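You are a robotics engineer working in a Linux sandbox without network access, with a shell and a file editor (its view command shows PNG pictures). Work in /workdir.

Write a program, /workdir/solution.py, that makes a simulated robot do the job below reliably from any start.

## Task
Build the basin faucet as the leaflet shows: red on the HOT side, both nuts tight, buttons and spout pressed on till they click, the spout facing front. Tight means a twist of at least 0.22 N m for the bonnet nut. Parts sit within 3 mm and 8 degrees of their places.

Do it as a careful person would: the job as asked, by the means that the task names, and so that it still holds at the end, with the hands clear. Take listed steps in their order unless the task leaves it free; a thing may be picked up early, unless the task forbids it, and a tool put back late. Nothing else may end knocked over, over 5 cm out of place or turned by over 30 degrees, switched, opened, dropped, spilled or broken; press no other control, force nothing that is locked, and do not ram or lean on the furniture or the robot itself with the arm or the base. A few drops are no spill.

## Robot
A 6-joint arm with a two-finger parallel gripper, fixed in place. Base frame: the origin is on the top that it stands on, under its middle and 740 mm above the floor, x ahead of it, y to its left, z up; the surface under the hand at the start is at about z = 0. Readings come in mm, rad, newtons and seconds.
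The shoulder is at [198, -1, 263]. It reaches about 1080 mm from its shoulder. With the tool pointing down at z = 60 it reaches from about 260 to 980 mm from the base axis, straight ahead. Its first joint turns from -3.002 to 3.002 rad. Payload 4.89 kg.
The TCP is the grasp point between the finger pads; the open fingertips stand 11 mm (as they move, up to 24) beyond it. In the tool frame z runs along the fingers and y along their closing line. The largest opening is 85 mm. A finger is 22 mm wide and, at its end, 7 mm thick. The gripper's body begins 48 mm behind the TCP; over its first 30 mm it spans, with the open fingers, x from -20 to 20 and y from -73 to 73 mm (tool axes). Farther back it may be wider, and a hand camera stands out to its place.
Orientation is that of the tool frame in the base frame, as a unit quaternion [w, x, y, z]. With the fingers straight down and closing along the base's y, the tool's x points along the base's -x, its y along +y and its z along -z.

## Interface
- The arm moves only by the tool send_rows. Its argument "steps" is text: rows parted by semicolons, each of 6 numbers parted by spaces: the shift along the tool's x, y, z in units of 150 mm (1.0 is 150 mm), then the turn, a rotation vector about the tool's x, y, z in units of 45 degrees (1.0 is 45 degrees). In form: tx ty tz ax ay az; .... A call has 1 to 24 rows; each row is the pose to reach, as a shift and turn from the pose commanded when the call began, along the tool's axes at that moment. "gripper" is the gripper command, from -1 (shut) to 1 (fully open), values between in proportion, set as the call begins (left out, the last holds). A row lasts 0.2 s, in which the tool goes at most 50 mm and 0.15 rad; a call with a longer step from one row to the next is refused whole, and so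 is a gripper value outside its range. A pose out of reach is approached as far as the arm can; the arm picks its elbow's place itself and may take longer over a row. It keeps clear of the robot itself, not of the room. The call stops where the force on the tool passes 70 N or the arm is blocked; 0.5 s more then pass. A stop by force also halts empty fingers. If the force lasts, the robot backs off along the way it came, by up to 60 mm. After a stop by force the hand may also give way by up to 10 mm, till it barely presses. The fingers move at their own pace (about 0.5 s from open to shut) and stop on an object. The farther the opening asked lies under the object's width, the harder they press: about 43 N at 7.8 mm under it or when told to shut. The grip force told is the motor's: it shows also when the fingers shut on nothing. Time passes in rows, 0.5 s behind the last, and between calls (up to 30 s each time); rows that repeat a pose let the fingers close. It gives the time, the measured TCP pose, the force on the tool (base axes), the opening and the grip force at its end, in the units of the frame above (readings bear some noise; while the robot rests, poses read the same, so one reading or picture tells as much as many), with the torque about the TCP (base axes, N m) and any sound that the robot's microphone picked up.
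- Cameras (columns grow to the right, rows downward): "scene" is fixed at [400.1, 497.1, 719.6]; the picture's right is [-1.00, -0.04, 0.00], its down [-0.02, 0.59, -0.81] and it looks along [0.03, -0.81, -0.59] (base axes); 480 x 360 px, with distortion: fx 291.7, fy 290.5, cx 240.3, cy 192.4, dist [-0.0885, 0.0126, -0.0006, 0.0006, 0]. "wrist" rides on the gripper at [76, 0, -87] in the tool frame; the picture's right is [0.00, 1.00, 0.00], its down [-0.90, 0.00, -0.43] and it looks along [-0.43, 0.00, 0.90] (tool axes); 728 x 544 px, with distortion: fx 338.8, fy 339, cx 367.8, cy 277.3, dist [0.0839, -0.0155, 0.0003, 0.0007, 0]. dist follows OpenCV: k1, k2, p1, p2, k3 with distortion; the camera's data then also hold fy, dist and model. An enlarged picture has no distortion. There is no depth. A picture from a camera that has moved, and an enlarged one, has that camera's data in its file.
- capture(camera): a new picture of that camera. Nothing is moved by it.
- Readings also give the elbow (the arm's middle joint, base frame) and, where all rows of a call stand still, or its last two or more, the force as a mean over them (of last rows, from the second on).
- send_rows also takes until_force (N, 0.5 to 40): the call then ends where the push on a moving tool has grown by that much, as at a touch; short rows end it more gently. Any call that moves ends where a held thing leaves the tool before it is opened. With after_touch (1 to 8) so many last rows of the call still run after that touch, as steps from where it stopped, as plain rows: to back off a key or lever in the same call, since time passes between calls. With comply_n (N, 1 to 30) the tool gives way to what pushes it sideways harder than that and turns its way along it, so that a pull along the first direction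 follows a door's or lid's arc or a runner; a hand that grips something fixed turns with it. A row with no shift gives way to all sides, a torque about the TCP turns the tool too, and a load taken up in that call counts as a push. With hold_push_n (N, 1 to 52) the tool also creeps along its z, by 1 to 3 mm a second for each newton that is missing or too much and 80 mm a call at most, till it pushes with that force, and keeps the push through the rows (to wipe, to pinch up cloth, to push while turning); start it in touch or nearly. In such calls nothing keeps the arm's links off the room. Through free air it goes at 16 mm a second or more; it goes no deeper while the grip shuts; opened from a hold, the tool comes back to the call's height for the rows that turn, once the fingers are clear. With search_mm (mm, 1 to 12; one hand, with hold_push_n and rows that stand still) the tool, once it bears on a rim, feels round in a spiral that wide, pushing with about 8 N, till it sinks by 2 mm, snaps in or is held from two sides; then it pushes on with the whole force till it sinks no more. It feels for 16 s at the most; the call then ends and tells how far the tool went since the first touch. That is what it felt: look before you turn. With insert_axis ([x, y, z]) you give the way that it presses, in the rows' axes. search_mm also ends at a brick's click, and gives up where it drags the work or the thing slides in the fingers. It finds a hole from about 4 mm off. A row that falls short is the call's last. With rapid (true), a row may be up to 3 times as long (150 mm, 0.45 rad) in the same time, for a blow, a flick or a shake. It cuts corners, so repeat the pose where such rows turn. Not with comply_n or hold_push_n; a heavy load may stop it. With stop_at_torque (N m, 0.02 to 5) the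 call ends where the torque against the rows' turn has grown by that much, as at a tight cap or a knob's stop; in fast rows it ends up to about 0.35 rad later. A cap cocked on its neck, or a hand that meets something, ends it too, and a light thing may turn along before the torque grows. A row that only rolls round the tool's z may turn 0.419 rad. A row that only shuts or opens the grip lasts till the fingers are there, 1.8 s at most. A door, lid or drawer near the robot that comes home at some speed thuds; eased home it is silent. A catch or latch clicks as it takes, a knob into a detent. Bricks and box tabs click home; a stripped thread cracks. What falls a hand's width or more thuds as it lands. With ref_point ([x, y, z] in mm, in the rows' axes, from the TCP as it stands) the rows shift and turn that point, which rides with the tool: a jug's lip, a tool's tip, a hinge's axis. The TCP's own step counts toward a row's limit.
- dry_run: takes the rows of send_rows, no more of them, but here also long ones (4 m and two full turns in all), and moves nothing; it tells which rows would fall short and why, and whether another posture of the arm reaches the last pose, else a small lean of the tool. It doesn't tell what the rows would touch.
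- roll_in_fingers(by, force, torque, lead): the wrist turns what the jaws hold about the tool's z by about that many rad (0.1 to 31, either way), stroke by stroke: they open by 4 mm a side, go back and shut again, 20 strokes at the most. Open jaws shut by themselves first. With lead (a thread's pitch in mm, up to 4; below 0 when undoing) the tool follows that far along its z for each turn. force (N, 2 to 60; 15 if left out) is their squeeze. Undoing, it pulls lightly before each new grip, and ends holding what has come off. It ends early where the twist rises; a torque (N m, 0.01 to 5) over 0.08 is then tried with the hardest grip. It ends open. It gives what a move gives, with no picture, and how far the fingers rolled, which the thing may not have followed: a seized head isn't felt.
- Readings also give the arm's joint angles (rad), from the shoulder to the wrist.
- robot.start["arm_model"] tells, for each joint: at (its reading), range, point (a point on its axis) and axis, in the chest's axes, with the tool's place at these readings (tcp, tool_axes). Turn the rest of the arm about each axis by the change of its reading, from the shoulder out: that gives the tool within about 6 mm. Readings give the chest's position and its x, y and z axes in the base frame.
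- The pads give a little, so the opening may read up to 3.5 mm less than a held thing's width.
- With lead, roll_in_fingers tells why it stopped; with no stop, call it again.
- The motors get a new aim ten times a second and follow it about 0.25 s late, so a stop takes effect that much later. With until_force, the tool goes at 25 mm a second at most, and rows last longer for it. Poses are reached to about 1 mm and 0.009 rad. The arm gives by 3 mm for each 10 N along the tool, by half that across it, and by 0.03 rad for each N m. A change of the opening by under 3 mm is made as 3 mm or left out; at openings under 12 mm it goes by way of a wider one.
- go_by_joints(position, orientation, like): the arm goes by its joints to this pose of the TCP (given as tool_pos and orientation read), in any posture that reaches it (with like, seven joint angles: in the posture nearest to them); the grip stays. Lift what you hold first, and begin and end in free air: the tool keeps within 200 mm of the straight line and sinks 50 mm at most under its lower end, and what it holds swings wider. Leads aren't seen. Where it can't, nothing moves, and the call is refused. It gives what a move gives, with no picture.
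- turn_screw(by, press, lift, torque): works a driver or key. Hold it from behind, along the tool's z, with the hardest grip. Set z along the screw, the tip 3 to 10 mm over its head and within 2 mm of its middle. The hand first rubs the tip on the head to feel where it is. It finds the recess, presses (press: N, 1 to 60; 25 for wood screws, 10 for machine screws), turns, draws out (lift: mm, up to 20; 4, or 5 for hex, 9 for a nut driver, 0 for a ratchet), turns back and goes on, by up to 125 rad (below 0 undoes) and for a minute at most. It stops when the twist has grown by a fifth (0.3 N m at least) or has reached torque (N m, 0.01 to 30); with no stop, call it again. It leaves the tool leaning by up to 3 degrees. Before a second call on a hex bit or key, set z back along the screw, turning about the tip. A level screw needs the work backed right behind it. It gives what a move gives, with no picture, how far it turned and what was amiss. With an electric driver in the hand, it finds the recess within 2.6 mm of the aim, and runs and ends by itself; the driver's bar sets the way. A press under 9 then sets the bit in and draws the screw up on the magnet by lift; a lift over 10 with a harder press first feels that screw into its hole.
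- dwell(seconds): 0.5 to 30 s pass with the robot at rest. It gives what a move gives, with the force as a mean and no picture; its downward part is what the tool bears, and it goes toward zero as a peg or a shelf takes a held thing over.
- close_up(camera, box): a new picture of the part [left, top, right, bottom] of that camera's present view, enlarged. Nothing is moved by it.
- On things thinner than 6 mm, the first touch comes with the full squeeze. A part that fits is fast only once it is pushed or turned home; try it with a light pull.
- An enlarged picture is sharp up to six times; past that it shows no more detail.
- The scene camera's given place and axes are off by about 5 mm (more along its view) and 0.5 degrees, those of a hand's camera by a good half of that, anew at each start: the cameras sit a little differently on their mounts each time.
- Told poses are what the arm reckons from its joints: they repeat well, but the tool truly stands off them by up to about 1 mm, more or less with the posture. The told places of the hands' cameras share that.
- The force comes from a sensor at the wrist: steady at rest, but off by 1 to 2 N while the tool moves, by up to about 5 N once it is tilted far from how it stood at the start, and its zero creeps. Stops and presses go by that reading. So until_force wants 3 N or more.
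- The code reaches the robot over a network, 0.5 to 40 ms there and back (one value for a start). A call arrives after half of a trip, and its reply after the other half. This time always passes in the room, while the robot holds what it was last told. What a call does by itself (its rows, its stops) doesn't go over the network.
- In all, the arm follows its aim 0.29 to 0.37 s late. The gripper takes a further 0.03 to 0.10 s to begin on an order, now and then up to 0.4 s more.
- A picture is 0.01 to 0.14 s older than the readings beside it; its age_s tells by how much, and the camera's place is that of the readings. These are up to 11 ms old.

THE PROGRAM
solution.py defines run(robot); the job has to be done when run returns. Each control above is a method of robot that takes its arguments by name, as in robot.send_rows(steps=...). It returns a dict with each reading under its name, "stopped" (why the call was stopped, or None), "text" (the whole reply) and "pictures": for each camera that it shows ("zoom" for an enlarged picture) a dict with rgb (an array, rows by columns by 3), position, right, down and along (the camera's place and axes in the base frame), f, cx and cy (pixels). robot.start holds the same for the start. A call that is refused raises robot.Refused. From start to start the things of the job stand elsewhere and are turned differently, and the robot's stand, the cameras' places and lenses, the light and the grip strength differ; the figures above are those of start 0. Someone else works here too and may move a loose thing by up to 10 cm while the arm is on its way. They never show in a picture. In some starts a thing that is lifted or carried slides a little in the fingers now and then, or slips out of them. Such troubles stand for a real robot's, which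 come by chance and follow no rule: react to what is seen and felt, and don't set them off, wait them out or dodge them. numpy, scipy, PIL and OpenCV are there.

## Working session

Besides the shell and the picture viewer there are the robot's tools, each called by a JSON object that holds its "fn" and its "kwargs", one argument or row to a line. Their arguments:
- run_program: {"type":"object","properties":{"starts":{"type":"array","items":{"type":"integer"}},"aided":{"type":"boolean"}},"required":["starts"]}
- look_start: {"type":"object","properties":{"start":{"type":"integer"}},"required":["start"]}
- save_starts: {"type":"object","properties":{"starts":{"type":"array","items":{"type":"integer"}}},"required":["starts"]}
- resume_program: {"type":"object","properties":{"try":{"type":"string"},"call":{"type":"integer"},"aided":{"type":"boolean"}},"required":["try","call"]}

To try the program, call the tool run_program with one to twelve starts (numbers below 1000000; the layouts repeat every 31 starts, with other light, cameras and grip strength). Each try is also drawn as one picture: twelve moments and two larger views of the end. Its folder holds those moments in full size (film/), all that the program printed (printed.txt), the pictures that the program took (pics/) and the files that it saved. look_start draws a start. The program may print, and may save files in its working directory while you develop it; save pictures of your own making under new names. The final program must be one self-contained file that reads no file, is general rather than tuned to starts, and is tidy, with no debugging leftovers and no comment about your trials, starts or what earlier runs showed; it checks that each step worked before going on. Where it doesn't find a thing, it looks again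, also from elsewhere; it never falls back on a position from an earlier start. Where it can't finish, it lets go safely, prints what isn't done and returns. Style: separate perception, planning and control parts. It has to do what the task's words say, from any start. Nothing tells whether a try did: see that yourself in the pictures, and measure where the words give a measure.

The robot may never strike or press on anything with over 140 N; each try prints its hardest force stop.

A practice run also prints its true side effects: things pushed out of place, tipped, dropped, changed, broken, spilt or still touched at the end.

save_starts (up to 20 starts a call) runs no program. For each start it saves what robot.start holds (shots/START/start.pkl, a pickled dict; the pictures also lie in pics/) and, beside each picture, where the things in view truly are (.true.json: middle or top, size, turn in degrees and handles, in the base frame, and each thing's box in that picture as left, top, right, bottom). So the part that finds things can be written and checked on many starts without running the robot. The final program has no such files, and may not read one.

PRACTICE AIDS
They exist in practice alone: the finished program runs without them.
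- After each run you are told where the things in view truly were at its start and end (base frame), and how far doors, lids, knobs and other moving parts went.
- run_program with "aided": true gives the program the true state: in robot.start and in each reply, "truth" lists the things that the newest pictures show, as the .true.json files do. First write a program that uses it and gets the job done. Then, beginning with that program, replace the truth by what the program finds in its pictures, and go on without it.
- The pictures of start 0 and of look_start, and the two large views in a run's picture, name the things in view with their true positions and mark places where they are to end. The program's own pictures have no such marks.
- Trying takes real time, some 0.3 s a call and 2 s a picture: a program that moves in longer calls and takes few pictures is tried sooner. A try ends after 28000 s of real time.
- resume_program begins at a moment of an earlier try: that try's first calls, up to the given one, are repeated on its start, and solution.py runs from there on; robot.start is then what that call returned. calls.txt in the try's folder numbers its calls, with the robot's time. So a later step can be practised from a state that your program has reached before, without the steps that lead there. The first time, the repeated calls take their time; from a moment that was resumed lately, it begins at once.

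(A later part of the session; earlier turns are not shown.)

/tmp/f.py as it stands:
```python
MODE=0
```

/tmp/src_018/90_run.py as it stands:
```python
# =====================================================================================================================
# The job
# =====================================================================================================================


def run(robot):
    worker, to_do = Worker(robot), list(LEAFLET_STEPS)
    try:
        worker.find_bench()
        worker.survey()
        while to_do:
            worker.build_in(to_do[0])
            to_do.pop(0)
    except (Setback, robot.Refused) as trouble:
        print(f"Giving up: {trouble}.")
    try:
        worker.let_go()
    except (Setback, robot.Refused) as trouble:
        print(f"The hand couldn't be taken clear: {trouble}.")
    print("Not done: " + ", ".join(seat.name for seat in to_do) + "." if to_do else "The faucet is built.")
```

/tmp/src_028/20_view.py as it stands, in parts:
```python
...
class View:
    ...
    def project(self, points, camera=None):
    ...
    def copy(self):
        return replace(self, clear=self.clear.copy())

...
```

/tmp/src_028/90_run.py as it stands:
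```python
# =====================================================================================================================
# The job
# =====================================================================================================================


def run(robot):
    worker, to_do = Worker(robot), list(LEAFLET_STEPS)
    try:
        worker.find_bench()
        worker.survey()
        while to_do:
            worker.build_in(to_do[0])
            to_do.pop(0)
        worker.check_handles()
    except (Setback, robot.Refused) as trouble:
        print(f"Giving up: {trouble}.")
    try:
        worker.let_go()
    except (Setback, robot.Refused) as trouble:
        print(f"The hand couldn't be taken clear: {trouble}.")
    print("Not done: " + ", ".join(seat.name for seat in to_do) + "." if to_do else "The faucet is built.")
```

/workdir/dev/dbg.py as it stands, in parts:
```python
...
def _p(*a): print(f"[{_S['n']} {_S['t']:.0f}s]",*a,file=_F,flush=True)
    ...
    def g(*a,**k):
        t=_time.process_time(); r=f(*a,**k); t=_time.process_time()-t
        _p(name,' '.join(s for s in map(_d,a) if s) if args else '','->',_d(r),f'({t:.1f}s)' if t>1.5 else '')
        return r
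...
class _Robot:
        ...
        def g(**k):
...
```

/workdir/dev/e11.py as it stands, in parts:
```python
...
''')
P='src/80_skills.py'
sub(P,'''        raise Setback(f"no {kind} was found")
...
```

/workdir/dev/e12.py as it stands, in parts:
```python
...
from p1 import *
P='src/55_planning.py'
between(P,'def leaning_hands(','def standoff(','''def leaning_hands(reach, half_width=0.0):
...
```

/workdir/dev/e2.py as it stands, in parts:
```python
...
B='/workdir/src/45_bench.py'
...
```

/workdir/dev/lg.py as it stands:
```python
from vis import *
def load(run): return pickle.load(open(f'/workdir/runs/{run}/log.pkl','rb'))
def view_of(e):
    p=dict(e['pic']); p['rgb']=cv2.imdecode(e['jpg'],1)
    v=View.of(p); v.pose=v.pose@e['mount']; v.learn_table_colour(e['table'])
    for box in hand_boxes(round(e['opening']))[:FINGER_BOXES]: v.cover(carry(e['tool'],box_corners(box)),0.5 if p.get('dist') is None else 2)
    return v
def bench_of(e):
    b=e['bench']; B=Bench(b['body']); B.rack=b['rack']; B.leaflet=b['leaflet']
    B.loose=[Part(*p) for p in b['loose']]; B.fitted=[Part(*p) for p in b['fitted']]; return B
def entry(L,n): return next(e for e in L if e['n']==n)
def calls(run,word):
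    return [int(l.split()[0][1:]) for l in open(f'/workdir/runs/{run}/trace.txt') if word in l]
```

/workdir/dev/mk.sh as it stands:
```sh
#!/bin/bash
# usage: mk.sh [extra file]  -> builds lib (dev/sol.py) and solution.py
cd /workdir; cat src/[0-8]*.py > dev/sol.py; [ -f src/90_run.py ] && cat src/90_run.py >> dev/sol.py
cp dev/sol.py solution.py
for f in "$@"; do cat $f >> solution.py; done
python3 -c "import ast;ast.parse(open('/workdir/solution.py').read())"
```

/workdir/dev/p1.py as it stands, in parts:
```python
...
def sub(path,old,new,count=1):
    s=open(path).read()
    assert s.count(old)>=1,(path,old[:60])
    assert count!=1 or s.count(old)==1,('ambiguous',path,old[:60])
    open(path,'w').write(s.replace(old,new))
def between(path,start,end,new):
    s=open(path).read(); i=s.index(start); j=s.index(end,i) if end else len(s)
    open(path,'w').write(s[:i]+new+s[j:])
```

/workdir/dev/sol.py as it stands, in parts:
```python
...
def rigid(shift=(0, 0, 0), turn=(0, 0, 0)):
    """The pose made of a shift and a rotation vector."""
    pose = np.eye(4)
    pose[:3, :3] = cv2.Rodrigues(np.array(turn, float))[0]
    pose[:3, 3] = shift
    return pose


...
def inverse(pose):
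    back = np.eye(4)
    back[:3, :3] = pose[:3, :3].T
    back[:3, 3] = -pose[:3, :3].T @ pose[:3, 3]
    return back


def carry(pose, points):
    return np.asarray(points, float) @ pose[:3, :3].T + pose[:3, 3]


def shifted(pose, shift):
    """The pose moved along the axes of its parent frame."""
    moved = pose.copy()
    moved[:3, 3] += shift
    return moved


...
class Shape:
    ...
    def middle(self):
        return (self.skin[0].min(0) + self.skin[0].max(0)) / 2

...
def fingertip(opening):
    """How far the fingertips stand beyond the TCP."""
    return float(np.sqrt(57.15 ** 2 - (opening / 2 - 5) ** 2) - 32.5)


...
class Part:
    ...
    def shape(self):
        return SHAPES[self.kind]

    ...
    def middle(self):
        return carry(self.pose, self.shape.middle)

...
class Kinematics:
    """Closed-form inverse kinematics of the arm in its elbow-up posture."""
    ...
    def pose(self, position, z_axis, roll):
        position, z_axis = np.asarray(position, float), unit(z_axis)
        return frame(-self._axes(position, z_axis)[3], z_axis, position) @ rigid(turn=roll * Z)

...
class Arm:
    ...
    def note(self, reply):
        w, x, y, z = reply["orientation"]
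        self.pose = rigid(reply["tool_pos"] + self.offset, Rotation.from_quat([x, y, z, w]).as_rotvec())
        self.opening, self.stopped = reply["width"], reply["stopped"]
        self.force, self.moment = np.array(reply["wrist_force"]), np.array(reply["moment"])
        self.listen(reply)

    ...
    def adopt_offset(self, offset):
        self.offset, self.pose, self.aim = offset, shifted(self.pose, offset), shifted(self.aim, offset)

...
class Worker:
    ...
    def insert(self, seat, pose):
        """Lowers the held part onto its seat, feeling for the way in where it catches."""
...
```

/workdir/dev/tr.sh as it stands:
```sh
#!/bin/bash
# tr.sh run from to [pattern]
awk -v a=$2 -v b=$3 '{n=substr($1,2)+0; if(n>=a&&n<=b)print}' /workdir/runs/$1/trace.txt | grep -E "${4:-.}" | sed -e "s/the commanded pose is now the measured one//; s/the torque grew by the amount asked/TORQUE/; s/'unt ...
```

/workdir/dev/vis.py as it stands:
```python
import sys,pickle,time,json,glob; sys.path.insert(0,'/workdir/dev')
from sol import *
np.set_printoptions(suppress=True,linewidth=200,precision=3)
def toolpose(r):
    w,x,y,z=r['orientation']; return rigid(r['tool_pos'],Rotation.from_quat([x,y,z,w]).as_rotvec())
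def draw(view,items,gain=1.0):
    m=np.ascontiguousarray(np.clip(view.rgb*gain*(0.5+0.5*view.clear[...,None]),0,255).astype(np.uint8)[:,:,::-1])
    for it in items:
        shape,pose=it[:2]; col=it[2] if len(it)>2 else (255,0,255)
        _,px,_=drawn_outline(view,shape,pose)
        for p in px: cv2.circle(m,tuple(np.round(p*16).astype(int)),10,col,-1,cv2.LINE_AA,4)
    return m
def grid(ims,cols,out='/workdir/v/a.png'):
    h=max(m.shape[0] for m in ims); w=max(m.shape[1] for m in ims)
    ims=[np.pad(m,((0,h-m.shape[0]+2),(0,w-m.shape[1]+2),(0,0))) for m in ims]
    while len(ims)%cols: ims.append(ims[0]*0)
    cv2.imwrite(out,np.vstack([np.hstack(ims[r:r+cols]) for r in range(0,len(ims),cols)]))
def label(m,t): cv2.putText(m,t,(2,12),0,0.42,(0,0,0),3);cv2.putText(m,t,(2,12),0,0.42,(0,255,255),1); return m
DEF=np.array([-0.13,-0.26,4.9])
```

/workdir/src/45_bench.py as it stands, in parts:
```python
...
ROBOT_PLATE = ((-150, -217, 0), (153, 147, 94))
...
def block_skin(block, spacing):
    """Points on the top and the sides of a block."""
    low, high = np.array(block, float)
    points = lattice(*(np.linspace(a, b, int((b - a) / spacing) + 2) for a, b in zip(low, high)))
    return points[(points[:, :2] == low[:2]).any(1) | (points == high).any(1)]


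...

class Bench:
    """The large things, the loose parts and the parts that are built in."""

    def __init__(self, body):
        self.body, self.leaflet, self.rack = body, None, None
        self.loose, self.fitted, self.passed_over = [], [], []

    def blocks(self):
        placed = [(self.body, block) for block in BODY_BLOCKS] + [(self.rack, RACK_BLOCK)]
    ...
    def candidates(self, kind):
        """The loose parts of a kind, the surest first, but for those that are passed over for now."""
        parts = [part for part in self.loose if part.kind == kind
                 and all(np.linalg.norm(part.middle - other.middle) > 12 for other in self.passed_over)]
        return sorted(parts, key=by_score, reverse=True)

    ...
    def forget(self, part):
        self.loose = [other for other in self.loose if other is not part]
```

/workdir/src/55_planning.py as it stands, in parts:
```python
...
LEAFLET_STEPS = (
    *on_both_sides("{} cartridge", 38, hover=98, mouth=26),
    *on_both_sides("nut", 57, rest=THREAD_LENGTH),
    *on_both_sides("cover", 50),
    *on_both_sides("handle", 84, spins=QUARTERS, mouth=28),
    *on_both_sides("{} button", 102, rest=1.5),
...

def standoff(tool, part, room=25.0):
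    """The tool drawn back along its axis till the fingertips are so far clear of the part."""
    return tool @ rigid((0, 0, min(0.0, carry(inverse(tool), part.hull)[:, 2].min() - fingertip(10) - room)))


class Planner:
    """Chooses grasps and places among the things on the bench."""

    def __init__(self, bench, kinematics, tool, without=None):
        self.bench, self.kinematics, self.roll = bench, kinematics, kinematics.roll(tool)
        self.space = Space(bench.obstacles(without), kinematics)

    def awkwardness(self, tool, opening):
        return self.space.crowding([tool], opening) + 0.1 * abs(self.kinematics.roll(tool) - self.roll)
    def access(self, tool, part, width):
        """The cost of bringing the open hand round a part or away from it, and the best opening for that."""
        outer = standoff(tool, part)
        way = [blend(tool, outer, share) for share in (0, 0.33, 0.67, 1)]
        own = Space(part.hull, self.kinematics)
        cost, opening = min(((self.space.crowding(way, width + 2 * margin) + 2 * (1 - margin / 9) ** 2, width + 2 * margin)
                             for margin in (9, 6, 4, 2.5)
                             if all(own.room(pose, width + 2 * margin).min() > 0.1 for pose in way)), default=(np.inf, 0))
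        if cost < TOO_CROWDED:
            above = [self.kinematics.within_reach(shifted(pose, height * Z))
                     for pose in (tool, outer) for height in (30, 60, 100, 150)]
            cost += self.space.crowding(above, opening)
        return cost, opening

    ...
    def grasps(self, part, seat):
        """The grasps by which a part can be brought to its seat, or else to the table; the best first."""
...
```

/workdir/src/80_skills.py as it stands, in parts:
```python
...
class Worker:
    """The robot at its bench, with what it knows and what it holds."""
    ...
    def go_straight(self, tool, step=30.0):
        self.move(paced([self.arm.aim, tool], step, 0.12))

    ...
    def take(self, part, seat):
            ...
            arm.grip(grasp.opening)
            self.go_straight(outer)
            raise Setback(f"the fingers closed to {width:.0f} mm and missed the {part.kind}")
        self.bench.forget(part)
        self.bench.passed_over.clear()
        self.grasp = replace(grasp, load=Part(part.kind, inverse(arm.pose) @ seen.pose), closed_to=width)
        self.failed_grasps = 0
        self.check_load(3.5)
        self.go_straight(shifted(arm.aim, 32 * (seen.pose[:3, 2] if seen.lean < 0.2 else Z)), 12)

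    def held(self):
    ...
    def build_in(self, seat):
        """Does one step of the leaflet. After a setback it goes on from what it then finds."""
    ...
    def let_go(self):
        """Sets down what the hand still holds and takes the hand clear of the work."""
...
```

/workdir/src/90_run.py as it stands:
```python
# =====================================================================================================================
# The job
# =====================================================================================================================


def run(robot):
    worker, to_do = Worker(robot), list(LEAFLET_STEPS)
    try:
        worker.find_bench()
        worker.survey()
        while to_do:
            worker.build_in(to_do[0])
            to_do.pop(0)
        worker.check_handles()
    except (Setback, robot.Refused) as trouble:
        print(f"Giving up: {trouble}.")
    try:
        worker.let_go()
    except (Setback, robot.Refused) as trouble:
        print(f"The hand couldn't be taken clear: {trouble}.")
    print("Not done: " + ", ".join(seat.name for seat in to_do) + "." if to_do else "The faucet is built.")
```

View /workdir/v/a.png

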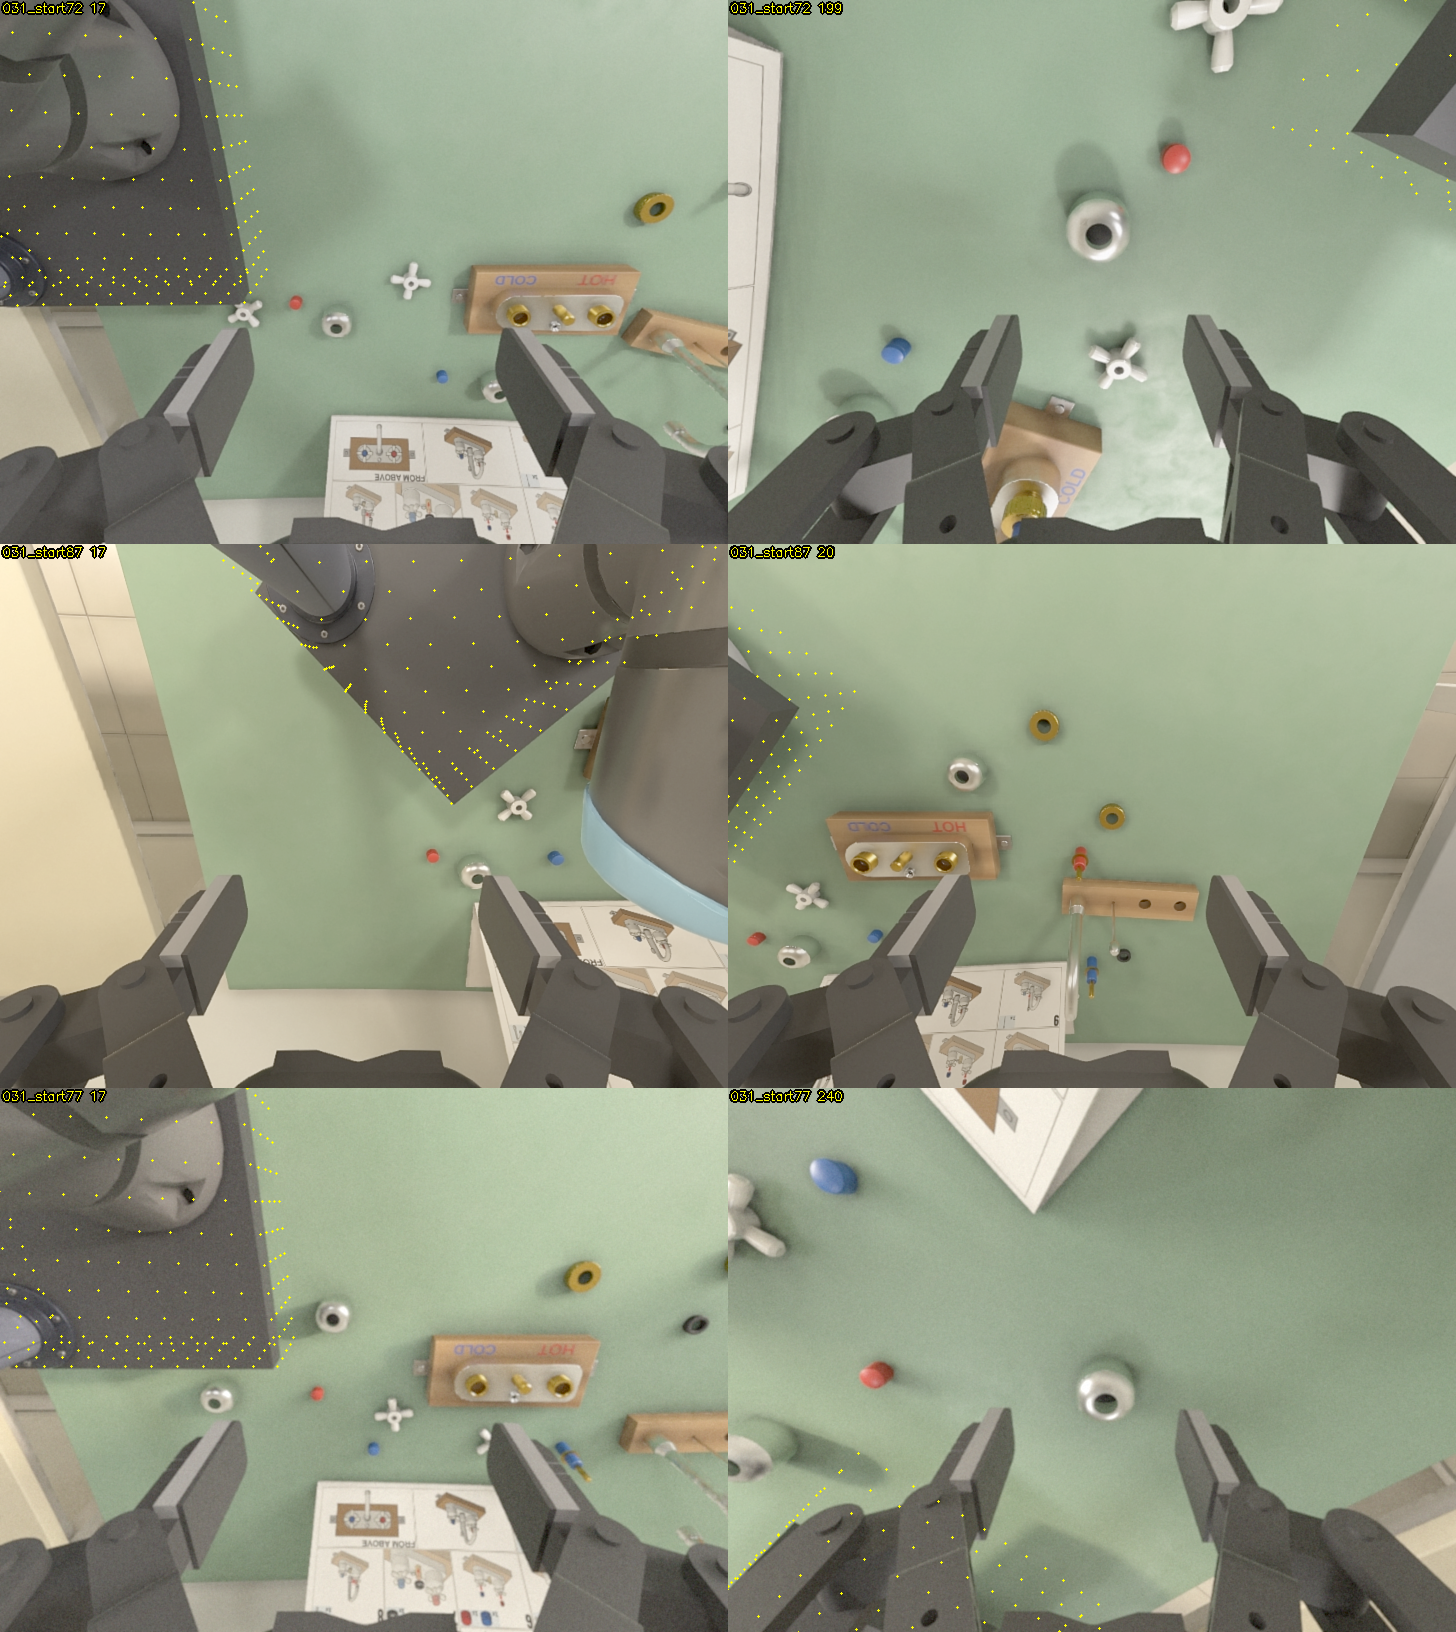

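```bash
cd /workdir/dev; sed -n 1,75p ../src/20_view.py | grep -n "def " ; cat > /tmp/a.py <<'E'
import sys; sys.path.insert(0,'/workdir/dev')
from lg import *
from scipy.optimize import least_squares
L=load('031_start72'); L2=load('031_start87')
def tri(obs):
    vs=[(view_of(entry(l,n)),np.array(p)) for l,n,p in obs]
    r=least_squares(lambda x:np.concatenate([v.project(x)-p for v,p in vs]),[150,-217*np.sign(obs[0][1]-25),60]); return r.x.round(1),r.fun.round(1)
print(tri([(L,199,(624,131)),(L,302,(505,429)),(L,299,(352,296))]))
print(tri([(L,199,(686,136)),(L,297,(262,178)),(L,17,(249,303))]))
v=view_of(entry(L2,20))
for z in (50,60,70,94): print(z,v.project(np.array([153,147,z])))
ims=[]
for n in (307,309,312,324,326,339):
    e=entry(L,n); ims.append(label((255*(cv2.imdecode(e['jpg'],1)[:,:,::-1]/255.)**0.6).astype(np.uint8).copy()[::2,::2].copy(),str(n)))
cv2.imwrite('/workdir/v/a.png',np.vstack([np.hstack(ims[i:i+3]) for i in range(0,len(ims),3)]))
E
python /tmp/a.py; grep -n "ROBOT_PLATE" ../src/*.py
```

```text
20:    def of(cls, picture):
27:    def eye(self):
30:    def project(self, points, camera=None):
42:    def rays(self, pixels):
49:    def on_level(self, pixels, height):
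54:    def scale_at(self, point):
58:    def shows(self, points):
62:    def cover(self, points, margin):
70:    def speckle(self, points, margin):
(array([ 151.6, -215.6,   68.7]), array([-2.8,  0. ,  0.2,  0.8,  0.7, -0.8]))
(array([ 152.8, -215. ,  103.1]), array([-2.2,  2.9, -2.2, -0.4, -7.5,  2. ]))
50 [ 95.842 151.514]
60 [ 88.764 152.383]
70 [ 81.305 153.297]
94 [ 61.653 155.695]
../src/45_bench.py:9:ROBOT_PLATE = ((-150, -217, 0), (153, 147, 94))
../src/45_bench.py:43:        clouds += [carry(self.body, BODY.hull), block_skin(ROBOT_PLATE, 12),
../src/45_bench.py:81:        for pose, block in self.blocks() + [(np.eye(4), ROBOT_PLATE)]:
```

View /workdir/start0/pics/000_scene.png

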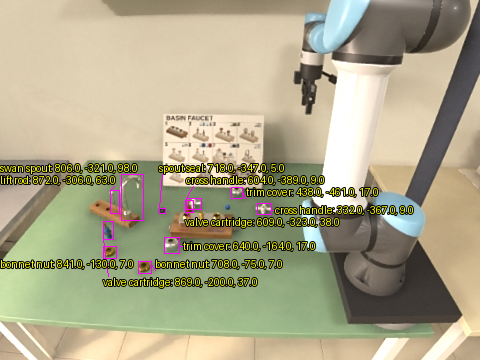

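```bash
cd /workdir; cat > dev/e13.py <<'E'
import sys; sys.path.insert(0,'dev')
from p1 import *
P='src/45_bench.py'
sub(P,'''ROBOT_PLATE = ((-150, -217, 0), (153, 147, 94))
''','''ROBOT_PLATE, ROBOT_PEDESTAL = ((-150, -217, 67), (153, 147, 94)), ((-110, -110, 0), (110, 110, 67))
''')
sub(P,'''block_skin(ROBOT_PLATE, 12),
''','''block_skin(ROBOT_PLATE, 10), block_skin(ROBOT_PEDESTAL, 15),
''')
sub(P,'''class Bench:''','''def depth_under_plate(part):
    """How far a part stands in under the overhang of the robot's plate, counted from a finger's width before it."""
    (low, high), place = np.array(ROBOT_PLATE)[:, :2], part.middle[:2]
    return max(0.0, 22 + part.shape.radius - np.maximum(low - place, place - high).max())


class Bench:''')
P='src/55_planning.py'
between(P,'def standoff(','class Planner','''def standoff(tool, part):
    """The tool drawn back along its axis till the fingertips are well clear of the part and of any overhang."""
    room = 25 + 1.3 * depth_under_plate(part)
    return tool @ rigid((0, 0, min(0.0, carry(inverse(tool), part.hull)[:, 2].min() - fingertip(10) - room)))


''')
sub(P,'''                     for pose in (tool, outer) for height in (30, 60, 100, 150)]''','''                     for pose in (outer, tool)[:1 if depth_under_plate(part) else 2] for height in (30, 60, 100, 150)]''')
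P='src/80_skills.py'
sub(P,'''        self.go_straight(shifted(arm.aim, 32 * (seen.pose[:3, 2] if seen.lean < 0.2 else Z)), 12)
''','''        lifted = shifted(arm.aim, 32 * (seen.pose[:3, 2] if seen.lean < 0.2 else Z))
        self.go_straight(outer if depth_under_plate(seen) else lifted, 12)
''')
E
python dev/e13.py; grep -n "standoff(" src/*.py; cat > dev/x_resume.py <<'E'

def _run(robot):
    """RUN, N (a picture call of that run), STEPS"""
    e=next(e for e in _pk.load(open(f'/workdir/runs/{RUN}/log.pkl','rb')) if e['n']==N)
    now={k:v for k,v in robot.start.items() if k not in('pictures','arm_model')}
    robot.start=_pk.load(open(f"/workdir/shots/{RUN.split('start')[1]}/start.pkl",'rb'))
    w=Worker(robot); arm=w.arm
    r=robot.dwell(seconds=0.5); arm.note(r); arm.aim=arm.pose; arm.adopt_offset(e['tool'][:3,3]-arm.pose[:3,3]); _p('offset',arm.offset)
    w.camera.mount=e['mount']; w.camera.table_colour=e['table']
    b=e['bench']; B=w.bench=Bench(b['body']); B.rack=b['rack']; B.leaflet=b['leaflet']
    B.loose=[Part(*p) for p in b['loose']]; B.fitted=[Part(*p) for p in b['fitted']]
    try:
        for i in STEPS: w.build_in(LEAFLET_STEPS[i])
    except Setback as e: print('FAILED',e)
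    w.let_go()
E
echo "RUN='031_start72'; N=299; STEPS=[8]" > /tmp/f.py; dev/mk.sh dev/dbg.py /tmp/f.py dev/x_resume.py
cat > /tmp/a.py <<'E'
import sys; sys.path.insert(0,'/workdir/dev')
from lg import *
L=load('031_start72'); e=entry(L,304); B=bench_of(e); K=Kinematics(pickle.load(open('/workdir/shots/10/start.pkl','rb')))
p=B.candidates('red button')[0]; B.forget(p)
for kind,seat in (('red button',8),('cover',4),('handle',6),('nut',2)):
  for at in ((155,-202),(140,-200),(125,-195),(100,-215),(100,-200),(60,-220),(60,-205),(165,-100),(150,-100),(170,0)):
    q=Part(kind,rigid((*at,0))); t=time.time(); gs=Planner(B,K,e['tool'],q).grasps(q,LEAFLET_STEPS[seat])
    print(kind[:6],at,[f'{np.degrees(np.pi-g.load.lean):.0f}:{g.cost:.0f}' for g in gs[:1]],f'{time.time()-t:.0f}s',end=' | ',flush=True)
  print()
E
cd dev; python /tmp/a.py
```

```text
src/55_planning.py:221:def standoff(tool, part):
src/55_planning.py:239:        outer = standoff(tool, part)
src/55_planning.py:320:            cost += 3 * self.space.hidden(part, carry(standoff(tool, part), CAMERA_AT))
src/80_skills.py:222:            way = self.route_to(standoff(tool, part), grasp.opening)
src/80_skills.py:233:        outer = standoff(tool, seen)
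src/80_skills.py:348:        self.go_straight(standoff(self.arm.aim, part))
red bu (155, -202) ['36:20'] 4s | red bu (140, -200) ['45:22'] 3s | red bu (125, -195) ['54:23'] 2s | red bu (100, -215) ['45:22'] 2s | red bu (100, -200) ['54:24'] 1s | red bu (60, -220) ['54:23'] 2s | red bu (60, -205) ['54:24'] 1s | red bu (165, -100) ['36:20'] 3s | red bu (150, -100) ['45:22'] 2s | red bu (170, 0) ['45:22'] 2s | 
cover (155, -202) ['36:17'] 5s | cover (140, -200) ['54:19'] 4s | cover (125, -195) ['54:20'] 3s | cover (100, -215) ['54:19'] 4s | cover (100, -200) ['54:22'] 2s | cover (60, -220) ['54:20'] 3s | cover (60, -205) ['54:23'] 2s | cover (165, -100) ['45:18'] 3s | cover (150, -100) ['45:18'] 3s | cover (170, 0) ['45:18'] 2s | 
handle (155, -202) ['36:21'] 3s | handle (140, -200) ['54:22'] 3s | handle (125, -195) ['54:24'] 2s | handle (100, -215) ['54:24'] 1s | handle (100, -200) [] 0s | handle (60, -220) [] 0s | handle (60, -205) [] 0s | handle (165, -100) ['45:22'] 1s | handle (150, -100) ['45:22'] 1s | handle (170, 0) ['45:22'] 1s | 
nut (155, -202) ['36:19'] 4s | nut (140, -200) ['45:21'] 3s | nut (125, -195) ['54:23'] 2s | nut (100, -215) ['45:21'] 2s | nut (100, -200) ['54:23'] 1s | nut (60, -220) ['54:23'] 2s | nut (60, -205) ['54:24'] 1s | nut (165, -100) ['36:20'] 3s | nut (150, -100) ['45:21'] 2s | nut (170, 0) ['45:21'] 2s | 
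```

{"fn": "save_starts", "kwargs": {
  "starts": [72,87]
}}

```text
shots/72: start.pkl, pics/000_scene.true.json, pics/000_wrist.true.json
shots/87: start.pkl, pics/000_scene.true.json, pics/000_wrist.true.json
```

{"fn": "resume_program", "kwargs": {
  "try": "031_start72",
  "call": 299,
  "aided": true
}}

```text
start 72: the program ran to its end; ended at 558 s after 44 calls; force stops 0; side effects: none; picture: runs/034_start72/film.png
truly, at the start (base frame, mm): valve cartridge middle [871.0, -124.0, 37.0], turned 95.0 degrees; trim cover middle [507.0, -422.0, 17.0], turned 76.0 degrees; cross handle middle [116.0, -282.0, 9.0], turned -60.0 degrees; valve cartridge middle [756.0, -91.0, 37.0], turned -156.0 degrees; trim cover middle [252.0, -297.0, 17.0], turned 20.0 degrees; cross handle middle [360.0, -232.0, 9.0], turned -8.0 degrees; spout seal middle [916.0, -510.0, 5.0], turned -126.0 degrees; lift rod middle [766.0, -326.0, 63.0], turned 166.0 degrees; bonnet nut middle [655.0, -131.0, 7.0], turned -148.0 degrees; index button middle [192.0, -269.0, 8.0], turned 71.0 degrees; bonnet nut middle [832.0, -210.0, 7.0], turned 177.0 degrees; index button middle [421.0, -410.0, 8.0], turned -128.0 degrees; swan spout middle [704.0, -353.0, 98.0], turned -14.0 degrees; leaflet middle [441.0, -604.0, 133.0], turned 178.0 degrees
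truly, at the end (base frame, mm): trim cover middle [498.0, -260.0, 67.0], turned 90.0 degrees; cross handle middle [498.0, -260.0, 93.0], turned -1.0 degrees; valve cartridge middle [498.0, -260.0, 75.0], turned 174.0 degrees; trim cover middle [602.0, -261.0, 67.0], turned 49.0 degrees; cross handle middle [602.0, -260.0, 93.0], turned 0.0 degrees; spout seal middle [916.0, -510.0, 5.0], turned -126.0 degrees; lift rod middle [766.0, -326.0, 63.0], turned 166.0 degrees; index button middle [602.0, -260.0, 110.0], turned 118.0 degrees; index button middle [421.0, -410.0, 8.0], turned -128.0 degrees; swan spout middle [704.0, -353.0, 98.0], turned -14.0 degrees; valve rack middle [792.0, -332.0, 22.0], turned 166.0 degrees
```

```bash
cd /workdir; n=$(grep "SETBACK the fingers closed" runs/031_start88/trace.txt | head -1 | sed 's/^\[\([0-9]*\) .*/\1/'); W=210 dev/tr.sh 031_start88 $((n-14)) $((n+16)) | grep -v "bench"
```

```text
[45 90s] truth [('tridge', (-186.0, 6.2), -9.0, 82, 75.0)]
[45 90s] pinpoint -> blue cartridge@[-149.5 -0.3 8.7] lean82.0 q0.89 
[47 96s] truth [('tridge', (-186.0, 6.2), -9.0, 82, 75.0)]
[49 102s] send 1 [-186. 5.3 149.1] j6 -1.602 F [0.0, 0.4, 0.2] Mz 0.01 w 60.5 g 0.0 
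[50 102s] truth [('tridge', (-186.0, 6.2), -9.0, 82, 75.0)]
[50 102s] fit_freely -> blue cartridge@[-149.4 -0.3 9. ] lean82.1 q0.73 
[50 102s] grasps blue cartridge@[-149.4 -0.3 9. ] lean82.1 q0.62 blue cartridge on the COLD side -> [Grasp(c43.4 o36 w18 fit0 tilt90 [-15. 0. 18.51]), Grasp(c44.2 o36 w18 fit0 tilt90 [-9. 0. 18.51])] (1.8s)
[54 114s] pinpoint -> blue cartridge@[-149.4 -0.4 9. ] lean82.1 q0.81 
[55 115s] send 2 [-155.8 0.6 71.7] j6 2.721 F [-0.2, 0.3, 0.4] Mz 0.0 w 36.3 g 0.1 
[56 118s] send 10 {uf: 6} [-161.9 1.1 29.7] j6 2.724 F [-0.2, 0.2, 0.0] Mz 0.01 w 36.3 g 0.1 
[57 119s] send 1 {g: -1.0} [-161.9 1.1 29.8] j6 2.724 F [-0.4, 0.2, 0.6] Mz 0.01 w 24.4 g 43.9 
[58 120s] send 1 {g: -0.15} [-161.9 1.1 29.8] j6 2.724 F [-0.4, 0.2, -0.1] Mz 0.0 w 36.3 g 0.1 
[59 121s] SETBACK the fingers closed to 24 mm and missed the blue cartridge
[62 126s] truth [('tridge', (-186.0, 5.2), -9.0, 82, 75.0)]
[62 126s] odd [('tridge', (-186.0, 5.2), [-9.0, 36.0], 82, 75.0)]
[63 126s] truth [('tridge', (-186.0, 5.2), -9.0, 82, 75.0)]
[63 126s] pinpoint -> blue cartridge@[-149.4 -0.8 8.7] lean82.0 q0.83 
[65 132s] truth [('tridge', (-186.0, 5.2), -9.0, 82, 75.0)]
[67 137s] truth [('tridge', (-186.0, 5.2), -9.0, 82, 75.0)]
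[67 137s] fit_freely -> blue cartridge@[-149.6 -0.8 9.1] lean82.0 q0.81 
[67 137s] grasps blue cartridge@[-149.6 -0.8 9.1] lean82.0 q0.62 blue cartridge on the COLD side -> [Grasp(c43.2 o36 w18 fit0 tilt90 [-15. 0. 18.51]), Grasp(c44.0 o36 w18 fit0 tilt90 [-9. 0. 18.51])] (1.8s)
[70 145s] pinpoint -> blue cartridge@[-149.4 -0.9 9.1] lean82.0 q0.85 
[71 146s] send 2 [-150.2 -0.6 70.9] j6 2.714 F [0.0, 0.3, 0.3] Mz 0.01 w 36.3 g 0.1 
[72 148s] send 10 {uf: 6} [-156.4 0.3 29. ] j6 2.717 F [-0.5, 0.1, 0.2] Mz 0.01 w 36.3 g 0.1 
[73 150s] send 1 {g: -1.0} [-156.4 0.3 29.1] j6 2.717 F [-0.6, 0.5, 0.3] Mz -0.01 w 17.6 g 43.4 
[74 150s] fit_in_hand -> blue cartridge@[-149.4 -1.2 9.1] lean81.9 q0.77 
[74 150s] fit_slipped -> blue cartridge@[-149.1 -1.2 8.1] lean81.5 q0.81 
[74 150s] check_load 3.50 -> True 
```

```bash
cd /workdir; cat > /tmp/f.py <<'E'
SEED=1
ATTEMPTS=5
FAULTS={0:['drop'],1:['drop'],2:['drop'],3:[],4:['drop'],5:['drop'],6:['drop'],7:['drop'],8:['drop'],9:['drop'],10:['drop']}
E
dev/mk.sh dev/dbg.py /tmp/f.py dev/x_fault.py
```

```text
(no output)
```

{"fn": "run_program", "kwargs": {
  "starts": [94,98,101,104,111,115],
  "aided": true
}}

```text
start 94: the program ran to its end; ended at 2646 s after 1292 calls; force stops 0; side effects: none; picture: runs/035_start94/film.png
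truly, at the start (base frame, mm): valve cartridge middle [580.0, -123.0, 37.0], turned 59.0 degrees; trim cover middle [428.0, -368.0, 17.0], turned 88.0 degrees; cross handle middle [264.0, -181.0, 9.0], turned -160.0 degrees; valve cartridge middle [822.0, -244.0, 37.0], turned 150.0 degrees; trim cover middle [423.0, -123.0, 17.0], turned 161.0 degrees; cross handle middle [510.0, -348.0, 9.0], turned 17.0 degrees; lift rod middle [652.0, -330.0, 63.0], turned 174.0 degrees; bonnet nut middle [636.0, -64.0, 7.0], turned 99.0 degrees; index button middle [129.0, -346.0, 8.0], turned 134.0 degrees; bonnet nut middle [797.0, -106.0, 7.0], turned -108.0 degrees; index button middle [234.0, -251.0, 8.0], turned -43.0 degrees; swan spout middle [594.0, -366.0, 98.0], turned -6.0 degrees; leaflet middle [520.0, -548.0, 133.0], turned 178.0 degrees
truly, at the end (base frame, mm): trim cover middle [448.0, -210.0, 67.0], turned 17.0 degrees; cross handle middle [552.0, -210.0, 93.0], turned -90.0 degrees; valve cartridge middle [590.0, -293.0, 32.0], turned -25.0 degrees; trim cover middle [552.0, -210.0, 67.0], turned 175.0 degrees; cross handle middle [457.0, -371.0, 9.0], turned -29.0 degrees; spout seal middle [500.0, -204.0, 55.0], turned -159.0 degrees; lift rod middle [652.0, -330.0, 63.0], turned 174.0 degrees; index button middle [552.0, -210.0, 110.0], turned -172.0 degrees; index button middle [448.0, -211.0, 88.0], turned -12.0 degrees; swan spout middle [594.0, -366.0, 98.0], turned -6.0 degrees; valve rack middle [678.0, -333.0, 22.0], turned 174.0 degrees; leaflet middle [520.0, -548.0, 133.0], turned 178.0 degrees
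red cartridge on the HOT side: the arm stopped on its way (injected)
blue cartridge on the COLD side: the arm stopped on its way (injected)
blue cartridge on the COLD side: there is no room to take the blue cartridge
blue cartridge on the COLD side: there is no room to take the blue cartridge
blue cartridge on the COLD side: there is no room to take the blue cartridge
blue cartridge on the COLD side: there is no room to take the blue cartridge
FAILED the blue cartridge on the COLD side failed 5 times
nut on the HOT side: the arm stopped on its way (injected)
nut on the COLD side: the arm stopped on its way (stopped in row 5: the held thing left the tool; the commanded pose is now the measured one)
cover on the HOT side: the arm stopped on its way (injected)
cover on the COLD side: the arm stopped on its way (injected)
cover on the COLD side: the arm stopped on its way (stopped in row 4: the held thing left the tool; the commanded pose is now the measured one)
handle on the HOT side: the arm stopped on its way (injected)
handle on the COLD side: the arm stopped on its way (injected)
handle on the COLD side: the fingers closed to 20 mm and missed the handle
handle on the COLD side: the fingers closed to 20 mm and missed the handle
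handle on the COLD side: the fingers closed to 20 mm and missed the handle
handle on the COLD side: the fingers closed to 20 mm and missed the handle
FAILED the handle on the COLD side failed 5 times
red button on the HOT side: the arm stopped on its way (injected)
blue button on the COLD side: the arm stopped on its way (injected)
blue button on the COLD side: the blue button isn't down on its seat
blue button on the COLD side: no blue button was seen clearly
blue button on the COLD side: there is no room to take the blue button
blue button on the COLD side: there is no room to take the blue button
FAILED the blue button on the COLD side failed 5 times
spout seal: the arm stopped on its way (injected)

start 98: the program ran to its end; ended at 2413 s after 2061 calls; force stops 0; side effects: none; picture: runs/035_start98/film.png
truly, at the start (base frame, mm): valve cartridge middle [376.0, -353.0, 37.0], turned 149.0 degrees; trim cover middle [223.0, -347.0, 17.0], turned 77.0 degrees; cross handle middle [374.0, -155.0, 9.0], turned 150.0 degrees; valve cartridge middle [939.0, -183.0, 37.0], turned 109.0 degrees; trim cover middle [112.0, -462.0, 17.0], turned -9.0 degrees; cross handle middle [260.0, -566.0, 9.0], turned 80.0 degrees; spout seal middle [610.0, -283.0, 5.0], turned 67.0 degrees; lift rod middle [643.0, -357.0, 63.0], turned 169.0 degrees; bonnet nut middle [656.0, -217.0, 7.0], turned 16.0 degrees; bonnet nut middle [761.0, -220.0, 7.0], turned -169.0 degrees; index button middle [405.0, -435.0, 8.0], turned -26.0 degrees; swan spout middle [583.0, -389.0, 98.0], turned -11.0 degrees; valve rack middle [669.0, -362.0, 22.0], turned 169.0 degrees; leaflet middle [542.0, -589.0, 133.0], turned -178.0 degrees
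truly, at the end (base frame, mm): valve cartridge middle [520.0, -324.0, 14.0], turned 128.0 degrees; trim cover middle [223.0, -347.0, 17.0], turned 77.0 degrees; cross handle middle [374.0, -155.0, 9.0], turned 150.0 degrees; valve cartridge middle [939.0, -183.0, 37.0], turned 109.0 degrees; trim cover middle [112.0, -462.0, 17.0], turned -9.0 degrees; cross handle middle [260.0, -566.0, 9.0], turned 80.0 degrees; lift rod middle [643.0, -357.0, 63.0], turned 169.0 degrees; bonnet nut middle [656.0, -217.0, 7.0], turned 16.0 degrees; index button middle [303.0, -301.0, 8.0], turned -175.0 degrees; bonnet nut middle [761.0, -220.0, 7.0], turned -169.0 degrees; index button middle [405.0, -435.0, 8.0], turned -26.0 degrees; swan spout middle [583.0, -389.0, 98.0], turned -11.0 degrees
ut on the COLD side: no nut was found
nut on the COLD side: no nut was found
FAILED the nut on the COLD side failed 5 times
cover on the HOT side: there is no room to take the cover
cover on the HOT side: there is no room to take the cover
cover on the HOT side: there is no room to take the cover
cover on the HOT side: there is no room to take the cover
cover on the HOT side: there is no room to take the cover
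FAILED the cover on the HOT side failed 5 times
cover on the COLD side: there is no room to take the cover
cover on the COLD side: there is no room to take the cover
cover on the COLD side: there is no room to take the cover
cover on the COLD side: there is no room to take the cover
cover on the COLD side: there is no room to take the cover
FAILED the cover on the COLD side failed 5 times
handle on the HOT side: there is no room to take the handle
handle on the HOT side: there is no room to take the handle
handle on the HOT side: there is no room to take the handle
handle on the HOT side: there is no room to take the handle
handle on the HOT side: there is no room to take the handle
FAILED the handle on the HOT side failed 5 times
handle on the COLD side: there is no room to take the handle
handle on the COLD side: there is no room to take the handle
handle on the COLD side: there is no room to take the handle
handle on the COLD side: there is no room to take the handle
handle on the COLD side: there is no room to take the handle
FAILED the handle on the COLD side failed 5 times
red button on the HOT side: there is no room to take the red button
red button on the HOT side: there is no room to take the red button
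red button on the HOT side: there is no room to take the red button
red button on the HOT side: there is no room to take the red button
red button on the HOT side: there is no room to take the red button
FAILED the red button on the HOT side failed 5 times
blue button on the COLD side: there is no room to take the blue button
blue button on the COLD side: there is no room to take the blue button
blue button on the COLD side: there is no room to take the blue button
blue button on the COLD side: there is no room to take the blue button
blue button on the COLD side: there is no room to take the blue button
FAILED the blue button on the COLD side failed 5 times
spout seal: no seal was found
spout seal: no seal was found
spout seal: no seal was found
spout seal: no seal was found
spout seal: no seal was found
FAILED the spout seal failed 5 times

start 101: the program ran to its end; ended at 2229 s after 1922 calls; force stops 0; side effects: none; picture: runs/035_start101/film.png
truly, at the start (base frame, mm): valve cartridge middle [766.0, -272.0, 37.0], turned 109.0 degrees; trim cover middle [493.0, -368.0, 17.0], turned -147.0 degrees; cross handle middle [270.0, -317.0, 9.0], turned 70.0 degrees; valve cartridge middle [686.0, -245.0, 37.0], turned 114.0 degrees; trim cover middle [283.0, -150.0, 17.0], turned 168.0 degrees; cross handle middle [120.0, -355.0, 9.0], turned -165.0 degrees; spout seal middle [951.0, -238.0, 5.0], turned 52.0 degrees; lift rod middle [714.0, -340.0, 63.0], turned 180.0 degrees; bonnet nut middle [557.0, -96.0, 7.0], turned -153.0 degrees; index button middle [183.0, -327.0, 8.0], turned 169.0 degrees; bonnet nut middle [621.0, -113.0, 7.0], turned -159.0 degrees; index button middle [373.0, -432.0, 8.0], turned 64.0 degrees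; swan spout middle [660.0, -382.0, 98.0], turned 0.0 degrees; leaflet middle [534.0, -591.0, 133.0], turned -179.0 degrees; valve rack middle [740.0, -340.0, 22.0], turned 180.0 degrees
truly, at the end (base frame, mm): valve cartridge middle [502.0, -260.0, 75.0], turned -122.0 degrees; trim cover middle [493.0, -368.0, 17.0], turned -147.0 degrees; cross handle middle [270.0, -317.0, 9.0], turned 70.0 degrees; valve cartridge middle [478.0, -269.0, 87.0], turned 82.0 degrees; trim cover middle [283.0, -150.0, 17.0], turned 168.0 degrees; cross handle middle [120.0, -355.0, 9.0], turned -165.0 degrees; spout seal middle [951.0, -238.0, 5.0], turned 52.0 degrees; lift rod middle [714.0, -341.0, 63.0], turned -180.0 degrees; bonnet nut middle [557.0, -96.0, 7.0], turned -153.0 degrees; index button middle [183.0, -327.0, 8.0], turned 169.0 degrees; bonnet nut middle [621.0, -113.0, 7.0], turned -159.0 degrees; index button middle [373.0, -432.0, 8.0], turned 64.0 degrees; swan spout middle [660.0, -382.0, 98.0], turned 0.0 degrees
LED the nut on the COLD side failed 5 times
cover on the HOT side: there is no room to take the cover
cover on the HOT side: there is no room to take the cover
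cover on the HOT side: there is no room to take the cover
cover on the HOT side: there is no room to take the cover
cover on the HOT side: there is no room to take the cover
FAILED the cover on the HOT side failed 5 times
cover on the COLD side: there is no room to take the cover
cover on the COLD side: there is no room to take the cover
cover on the COLD side: there is no room to take the cover
cover on the COLD side: there is no room to take the cover
cover on the COLD side: there is no room to take the cover
FAILED the cover on the COLD side failed 5 times
handle on the HOT side: there is no room to take the handle
handle on the HOT side: there is no room to take the handle
handle on the HOT side: there is no room to take the handle
handle on the HOT side: there is no room to take the handle
handle on the HOT side: there is no room to take the handle
FAILED the handle on the HOT side failed 5 times
handle on the COLD side: there is no room to take the handle
handle on the COLD side: there is no room to take the handle
handle on the COLD side: there is no room to take the handle
handle on the COLD side: there is no room to take the handle
handle on the COLD side: there is no room to take the handle
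FAILED the handle on the COLD side failed 5 times
red button on the HOT side: there is no room to take the red button
red button on the HOT side: there is no room to take the red button
red button on the HOT side: there is no room to take the red button
red button on the HOT side: there is no room to take the red button
red button on the HOT side: there is no room to take the red button
FAILED the red button on the HOT side failed 5 times
blue button on the COLD side: there is no room to take the blue button
blue button on the COLD side: there is no room to take the blue button
blue button on the COLD side: there is no room to take the blue button
blue button on the COLD side: there is no room to take the blue button
blue button on the COLD side: there is no room to take the blue button
FAILED the blue button on the COLD side failed 5 times
spout seal: there is no room to take the seal
spout seal: there is no room to take the seal
spout seal: there is no room to take the seal
spout seal: there is no room to take the seal
spout seal: there is no room to take the seal
FAILED the spout seal failed 5 times

start 104: the program ran to its end; ended at 2049 s after 1076 calls; force stops 0; side effects: none; picture: runs/035_start104/film.png
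truly, at the start (base frame, mm): valve cartridge middle [886.0, -199.0, 37.0], turned -108.0 degrees; trim cover middle [638.0, -140.0, 17.0], turned 114.0 degrees; cross handle middle [489.0, -171.0, 9.0], turned 81.0 degrees; valve cartridge middle [686.0, -332.0, 37.0], turned 161.0 degrees; trim cover middle [594.0, -398.0, 17.0], turned 66.0 degrees; cross handle middle [384.0, -147.0, 9.0], turned -44.0 degrees; spout seal middle [740.0, -268.0, 5.0], turned -31.0 degrees; bonnet nut middle [724.0, -196.0, 7.0], turned 174.0 degrees; index button middle [269.0, -425.0, 8.0], turned 89.0 degrees; bonnet nut middle [803.0, -242.0, 7.0], turned 139.0 degrees; index button middle [388.0, -433.0, 8.0], turned -46.0 degrees; swan spout middle [791.0, -374.0, 98.0], turned -7.0 degrees; leaflet middle [473.0, -611.0, 133.0], turned 180.0 degrees
truly, at the end (base frame, mm): 
red cartridge on the HOT side: the arm stopped on its way (injected)
blue cartridge on the COLD side: the arm stopped on its way (injected)
nut on the HOT side: the arm stopped on its way (injected)
cover on the HOT side: the arm stopped on its way (injected)
cover on the COLD side: the arm stopped on its way (injected)
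cover on the COLD side: the arm stopped on its way (stopped in row 4: the held thing left the tool; the commanded pose is now the measured one)
handle on the HOT side: the arm stopped on its way (injected)
handle on the COLD side: the fingers closed to 20 mm and missed the handle
handle on the COLD side: the arm stopped on its way (injected)
handle on the COLD side: the fingers closed to 20 mm and missed the handle
handle on the COLD side: the fingers closed to 20 mm and missed the handle
handle on the COLD side: the fingers closed to 20 mm and missed the handle
FAILED the handle on the COLD side failed 5 times
red button on the HOT side: the arm stopped on its way (injected)
blue button on the COLD side: the arm stopped on its way (injected)
blue button on the COLD side: the blue button stuck 8 mm above its seat
blue button on the COLD side: the blue button isn't down on its seat
blue button on the COLD side: no blue button was found
blue button on the COLD side: no blue button was found
FAILED the blue button on the COLD side failed 5 times
spout seal: the arm stopped on its way (injected)

start 111: the program ran to its end; ended at 1438 s after 819 calls; force stops 0; side effects: none; picture: runs/035_start111/film.png
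truly, at the start (base frame, mm): valve cartridge middle [430.0, 258.0, 37.0], turned -122.0 degrees; trim cover middle [939.0, -321.0, 17.0], turned 97.0 degrees; cross handle middle [480.0, -286.0, 9.0], turned -107.0 degrees; valve cartridge middle [391.0, -208.0, 37.0], turned 10.0 degrees; trim cover middle [591.0, -474.0, 17.0], turned -16.0 degrees; cross handle middle [632.0, -111.0, 9.0], turned 128.0 degrees; spout seal middle [429.0, -175.0, 5.0], turned 125.0 degrees; lift rod middle [374.0, 56.0, 63.0], turned -60.0 degrees; bonnet nut middle [384.0, -95.0, 7.0], turned -12.0 degrees; index button middle [839.0, -380.0, 8.0], turned -68.0 degrees; bonnet nut middle [328.0, -58.0, 7.0], turned -67.0 degrees; index button middle [715.0, -221.0, 8.0], turned -146.0 degrees; swan spout middle [437.0, 30.0, 98.0], turned 120.0 degrees; valve rack middle [360.0, 78.0, 22.0], turned -60.0 degrees; leaflet middle [776.0, 23.0, 133.0], turned -38.0 degrees
truly, at the end (base frame, mm): trim cover middle [536.0, -169.0, 67.0], turned 90.0 degrees; cross handle middle [536.0, -169.0, 93.0], turned 135.0 degrees; trim cover middle [609.0, -242.0, 67.0], turned -157.0 degrees; cross handle middle [610.0, -242.0, 93.0], turned 47.0 degrees; spout seal middle [569.0, -209.0, 55.0], turned -167.0 degrees; lift rod middle [374.0, 56.0, 63.0], turned -60.0 degrees; index button middle [536.0, -169.0, 110.0], turned -114.0 degrees; index button middle [610.0, -242.0, 110.0], turned -87.0 degrees; swan spout middle [437.0, 30.0, 98.0], turned 120.0 degrees; leaflet middle [777.0, 24.0, 133.0], turned -38.0 degrees
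red cartridge on the HOT side: the arm stopped on its way (injected)
blue cartridge on the COLD side: the arm stopped on its way (injected)
nut on the HOT side: the arm stopped on its way (injected)
cover on the HOT side: the arm stopped on its way (injected)
cover on the COLD side: the arm stopped on its way (injected)
handle on the HOT side: the arm stopped on its way (injected)
handle on the COLD side: the arm stopped on its way (injected)
red button on the HOT side: the arm stopped on its way (injected)
blue button on the COLD side: the arm stopped on its way (injected)
spout seal: the arm stopped on its way (injected)

start 115: the program ran to its end; ended at 2167 s after 1121 calls; force stops 0; side effects: none; picture: runs/035_start115/film.png
truly, at the start (base frame, mm): valve cartridge middle [687.0, -149.0, 37.0], turned 157.0 degrees; trim cover middle [609.0, -130.0, 17.0], turned -130.0 degrees; cross handle middle [603.0, -437.0, 9.0], turned 87.0 degrees; valve cartridge middle [817.0, -210.0, 37.0], turned -33.0 degrees; trim cover middle [422.0, -394.0, 17.0], turned 53.0 degrees; cross handle middle [456.0, -151.0, 9.0], turned -128.0 degrees; spout seal middle [836.0, -124.0, 5.0], turned 71.0 degrees; lift rod middle [786.0, -364.0, 63.0], turned 176.0 degrees; bonnet nut middle [711.0, -209.0, 7.0], turned 172.0 degrees; index button middle [244.0, -300.0, 8.0], turned 28.0 degrees; bonnet nut middle [719.0, -82.0, 7.0], turned -174.0 degrees; index button middle [561.0, -376.0, 8.0], turned -69.0 degrees; swan spout middle [729.0, -402.0, 98.0], turned -4.0 degrees; leaflet middle [573.0, -611.0, 133.0], turned 179.0 degrees
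truly, at the end (base frame, mm): trim cover middle [781.0, -199.0, 23.0], turned 173.0 degrees; cross handle middle [602.0, -260.0, 93.0], turned 90.0 degrees; valve cartridge middle [498.0, -260.0, 75.0], turned -100.0 degrees; trim cover middle [603.0, -260.0, 67.0], turned 83.0 degrees; cross handle middle [498.0, -260.0, 93.0], turned 90.0 degrees; spout seal middle [550.0, -254.0, 55.0], turned 53.0 degrees; lift rod middle [786.0, -364.0, 63.0], turned 176.0 degrees; bonnet nut middle [498.0, -260.0, 64.0], turned 112.0 degrees; index button middle [602.0, -260.0, 110.0], turned 53.0 degrees; index button middle [662.0, -376.0, 9.0], turned -17.0 degrees; swan spout middle [729.0, -402.0, 98.0], turned -4.0 degrees; leaflet middle [573.0, -611.0, 133.0], turned 179.0 degrees; valve rack middle [812.0, -365.0, 22.0], turned 176.0 degrees
red cartridge on the HOT side: the arm stopped on its way (injected)
blue cartridge on the COLD side: the arm stopped on its way (injected)
nut on the HOT side: the arm stopped on its way (injected)
cover on the HOT side: the arm stopped on its way (injected)
cover on the COLD side: the cover is no longer where it was
cover on the COLD side: the cover is no longer where it was
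cover on the COLD side: the cover is no longer where it was
cover on the COLD side: the cover is no longer where it was
cover on the COLD side: the cover is no longer where it was
FAILED the cover on the COLD side failed 5 times
handle on the HOT side: the arm stopped on its way (injected)
handle on the COLD side: the arm stopped on its way (injected)
handle on the COLD side: the fingers closed to 20 mm and missed the handle
red button on the HOT side: the arm stopped on its way (injected)
blue button on the COLD side: the arm stopped on its way (injected)
blue button on the COLD side: there is no room to take the blue button
blue button on the COLD side: there is no room to take the blue button
blue button on the COLD side: there is no room to take the blue button
blue button on the COLD side: there is no room to take the blue button
FAILED the blue button on the COLD side failed 5 times
spout seal: the arm stopped on its way (injected)
```

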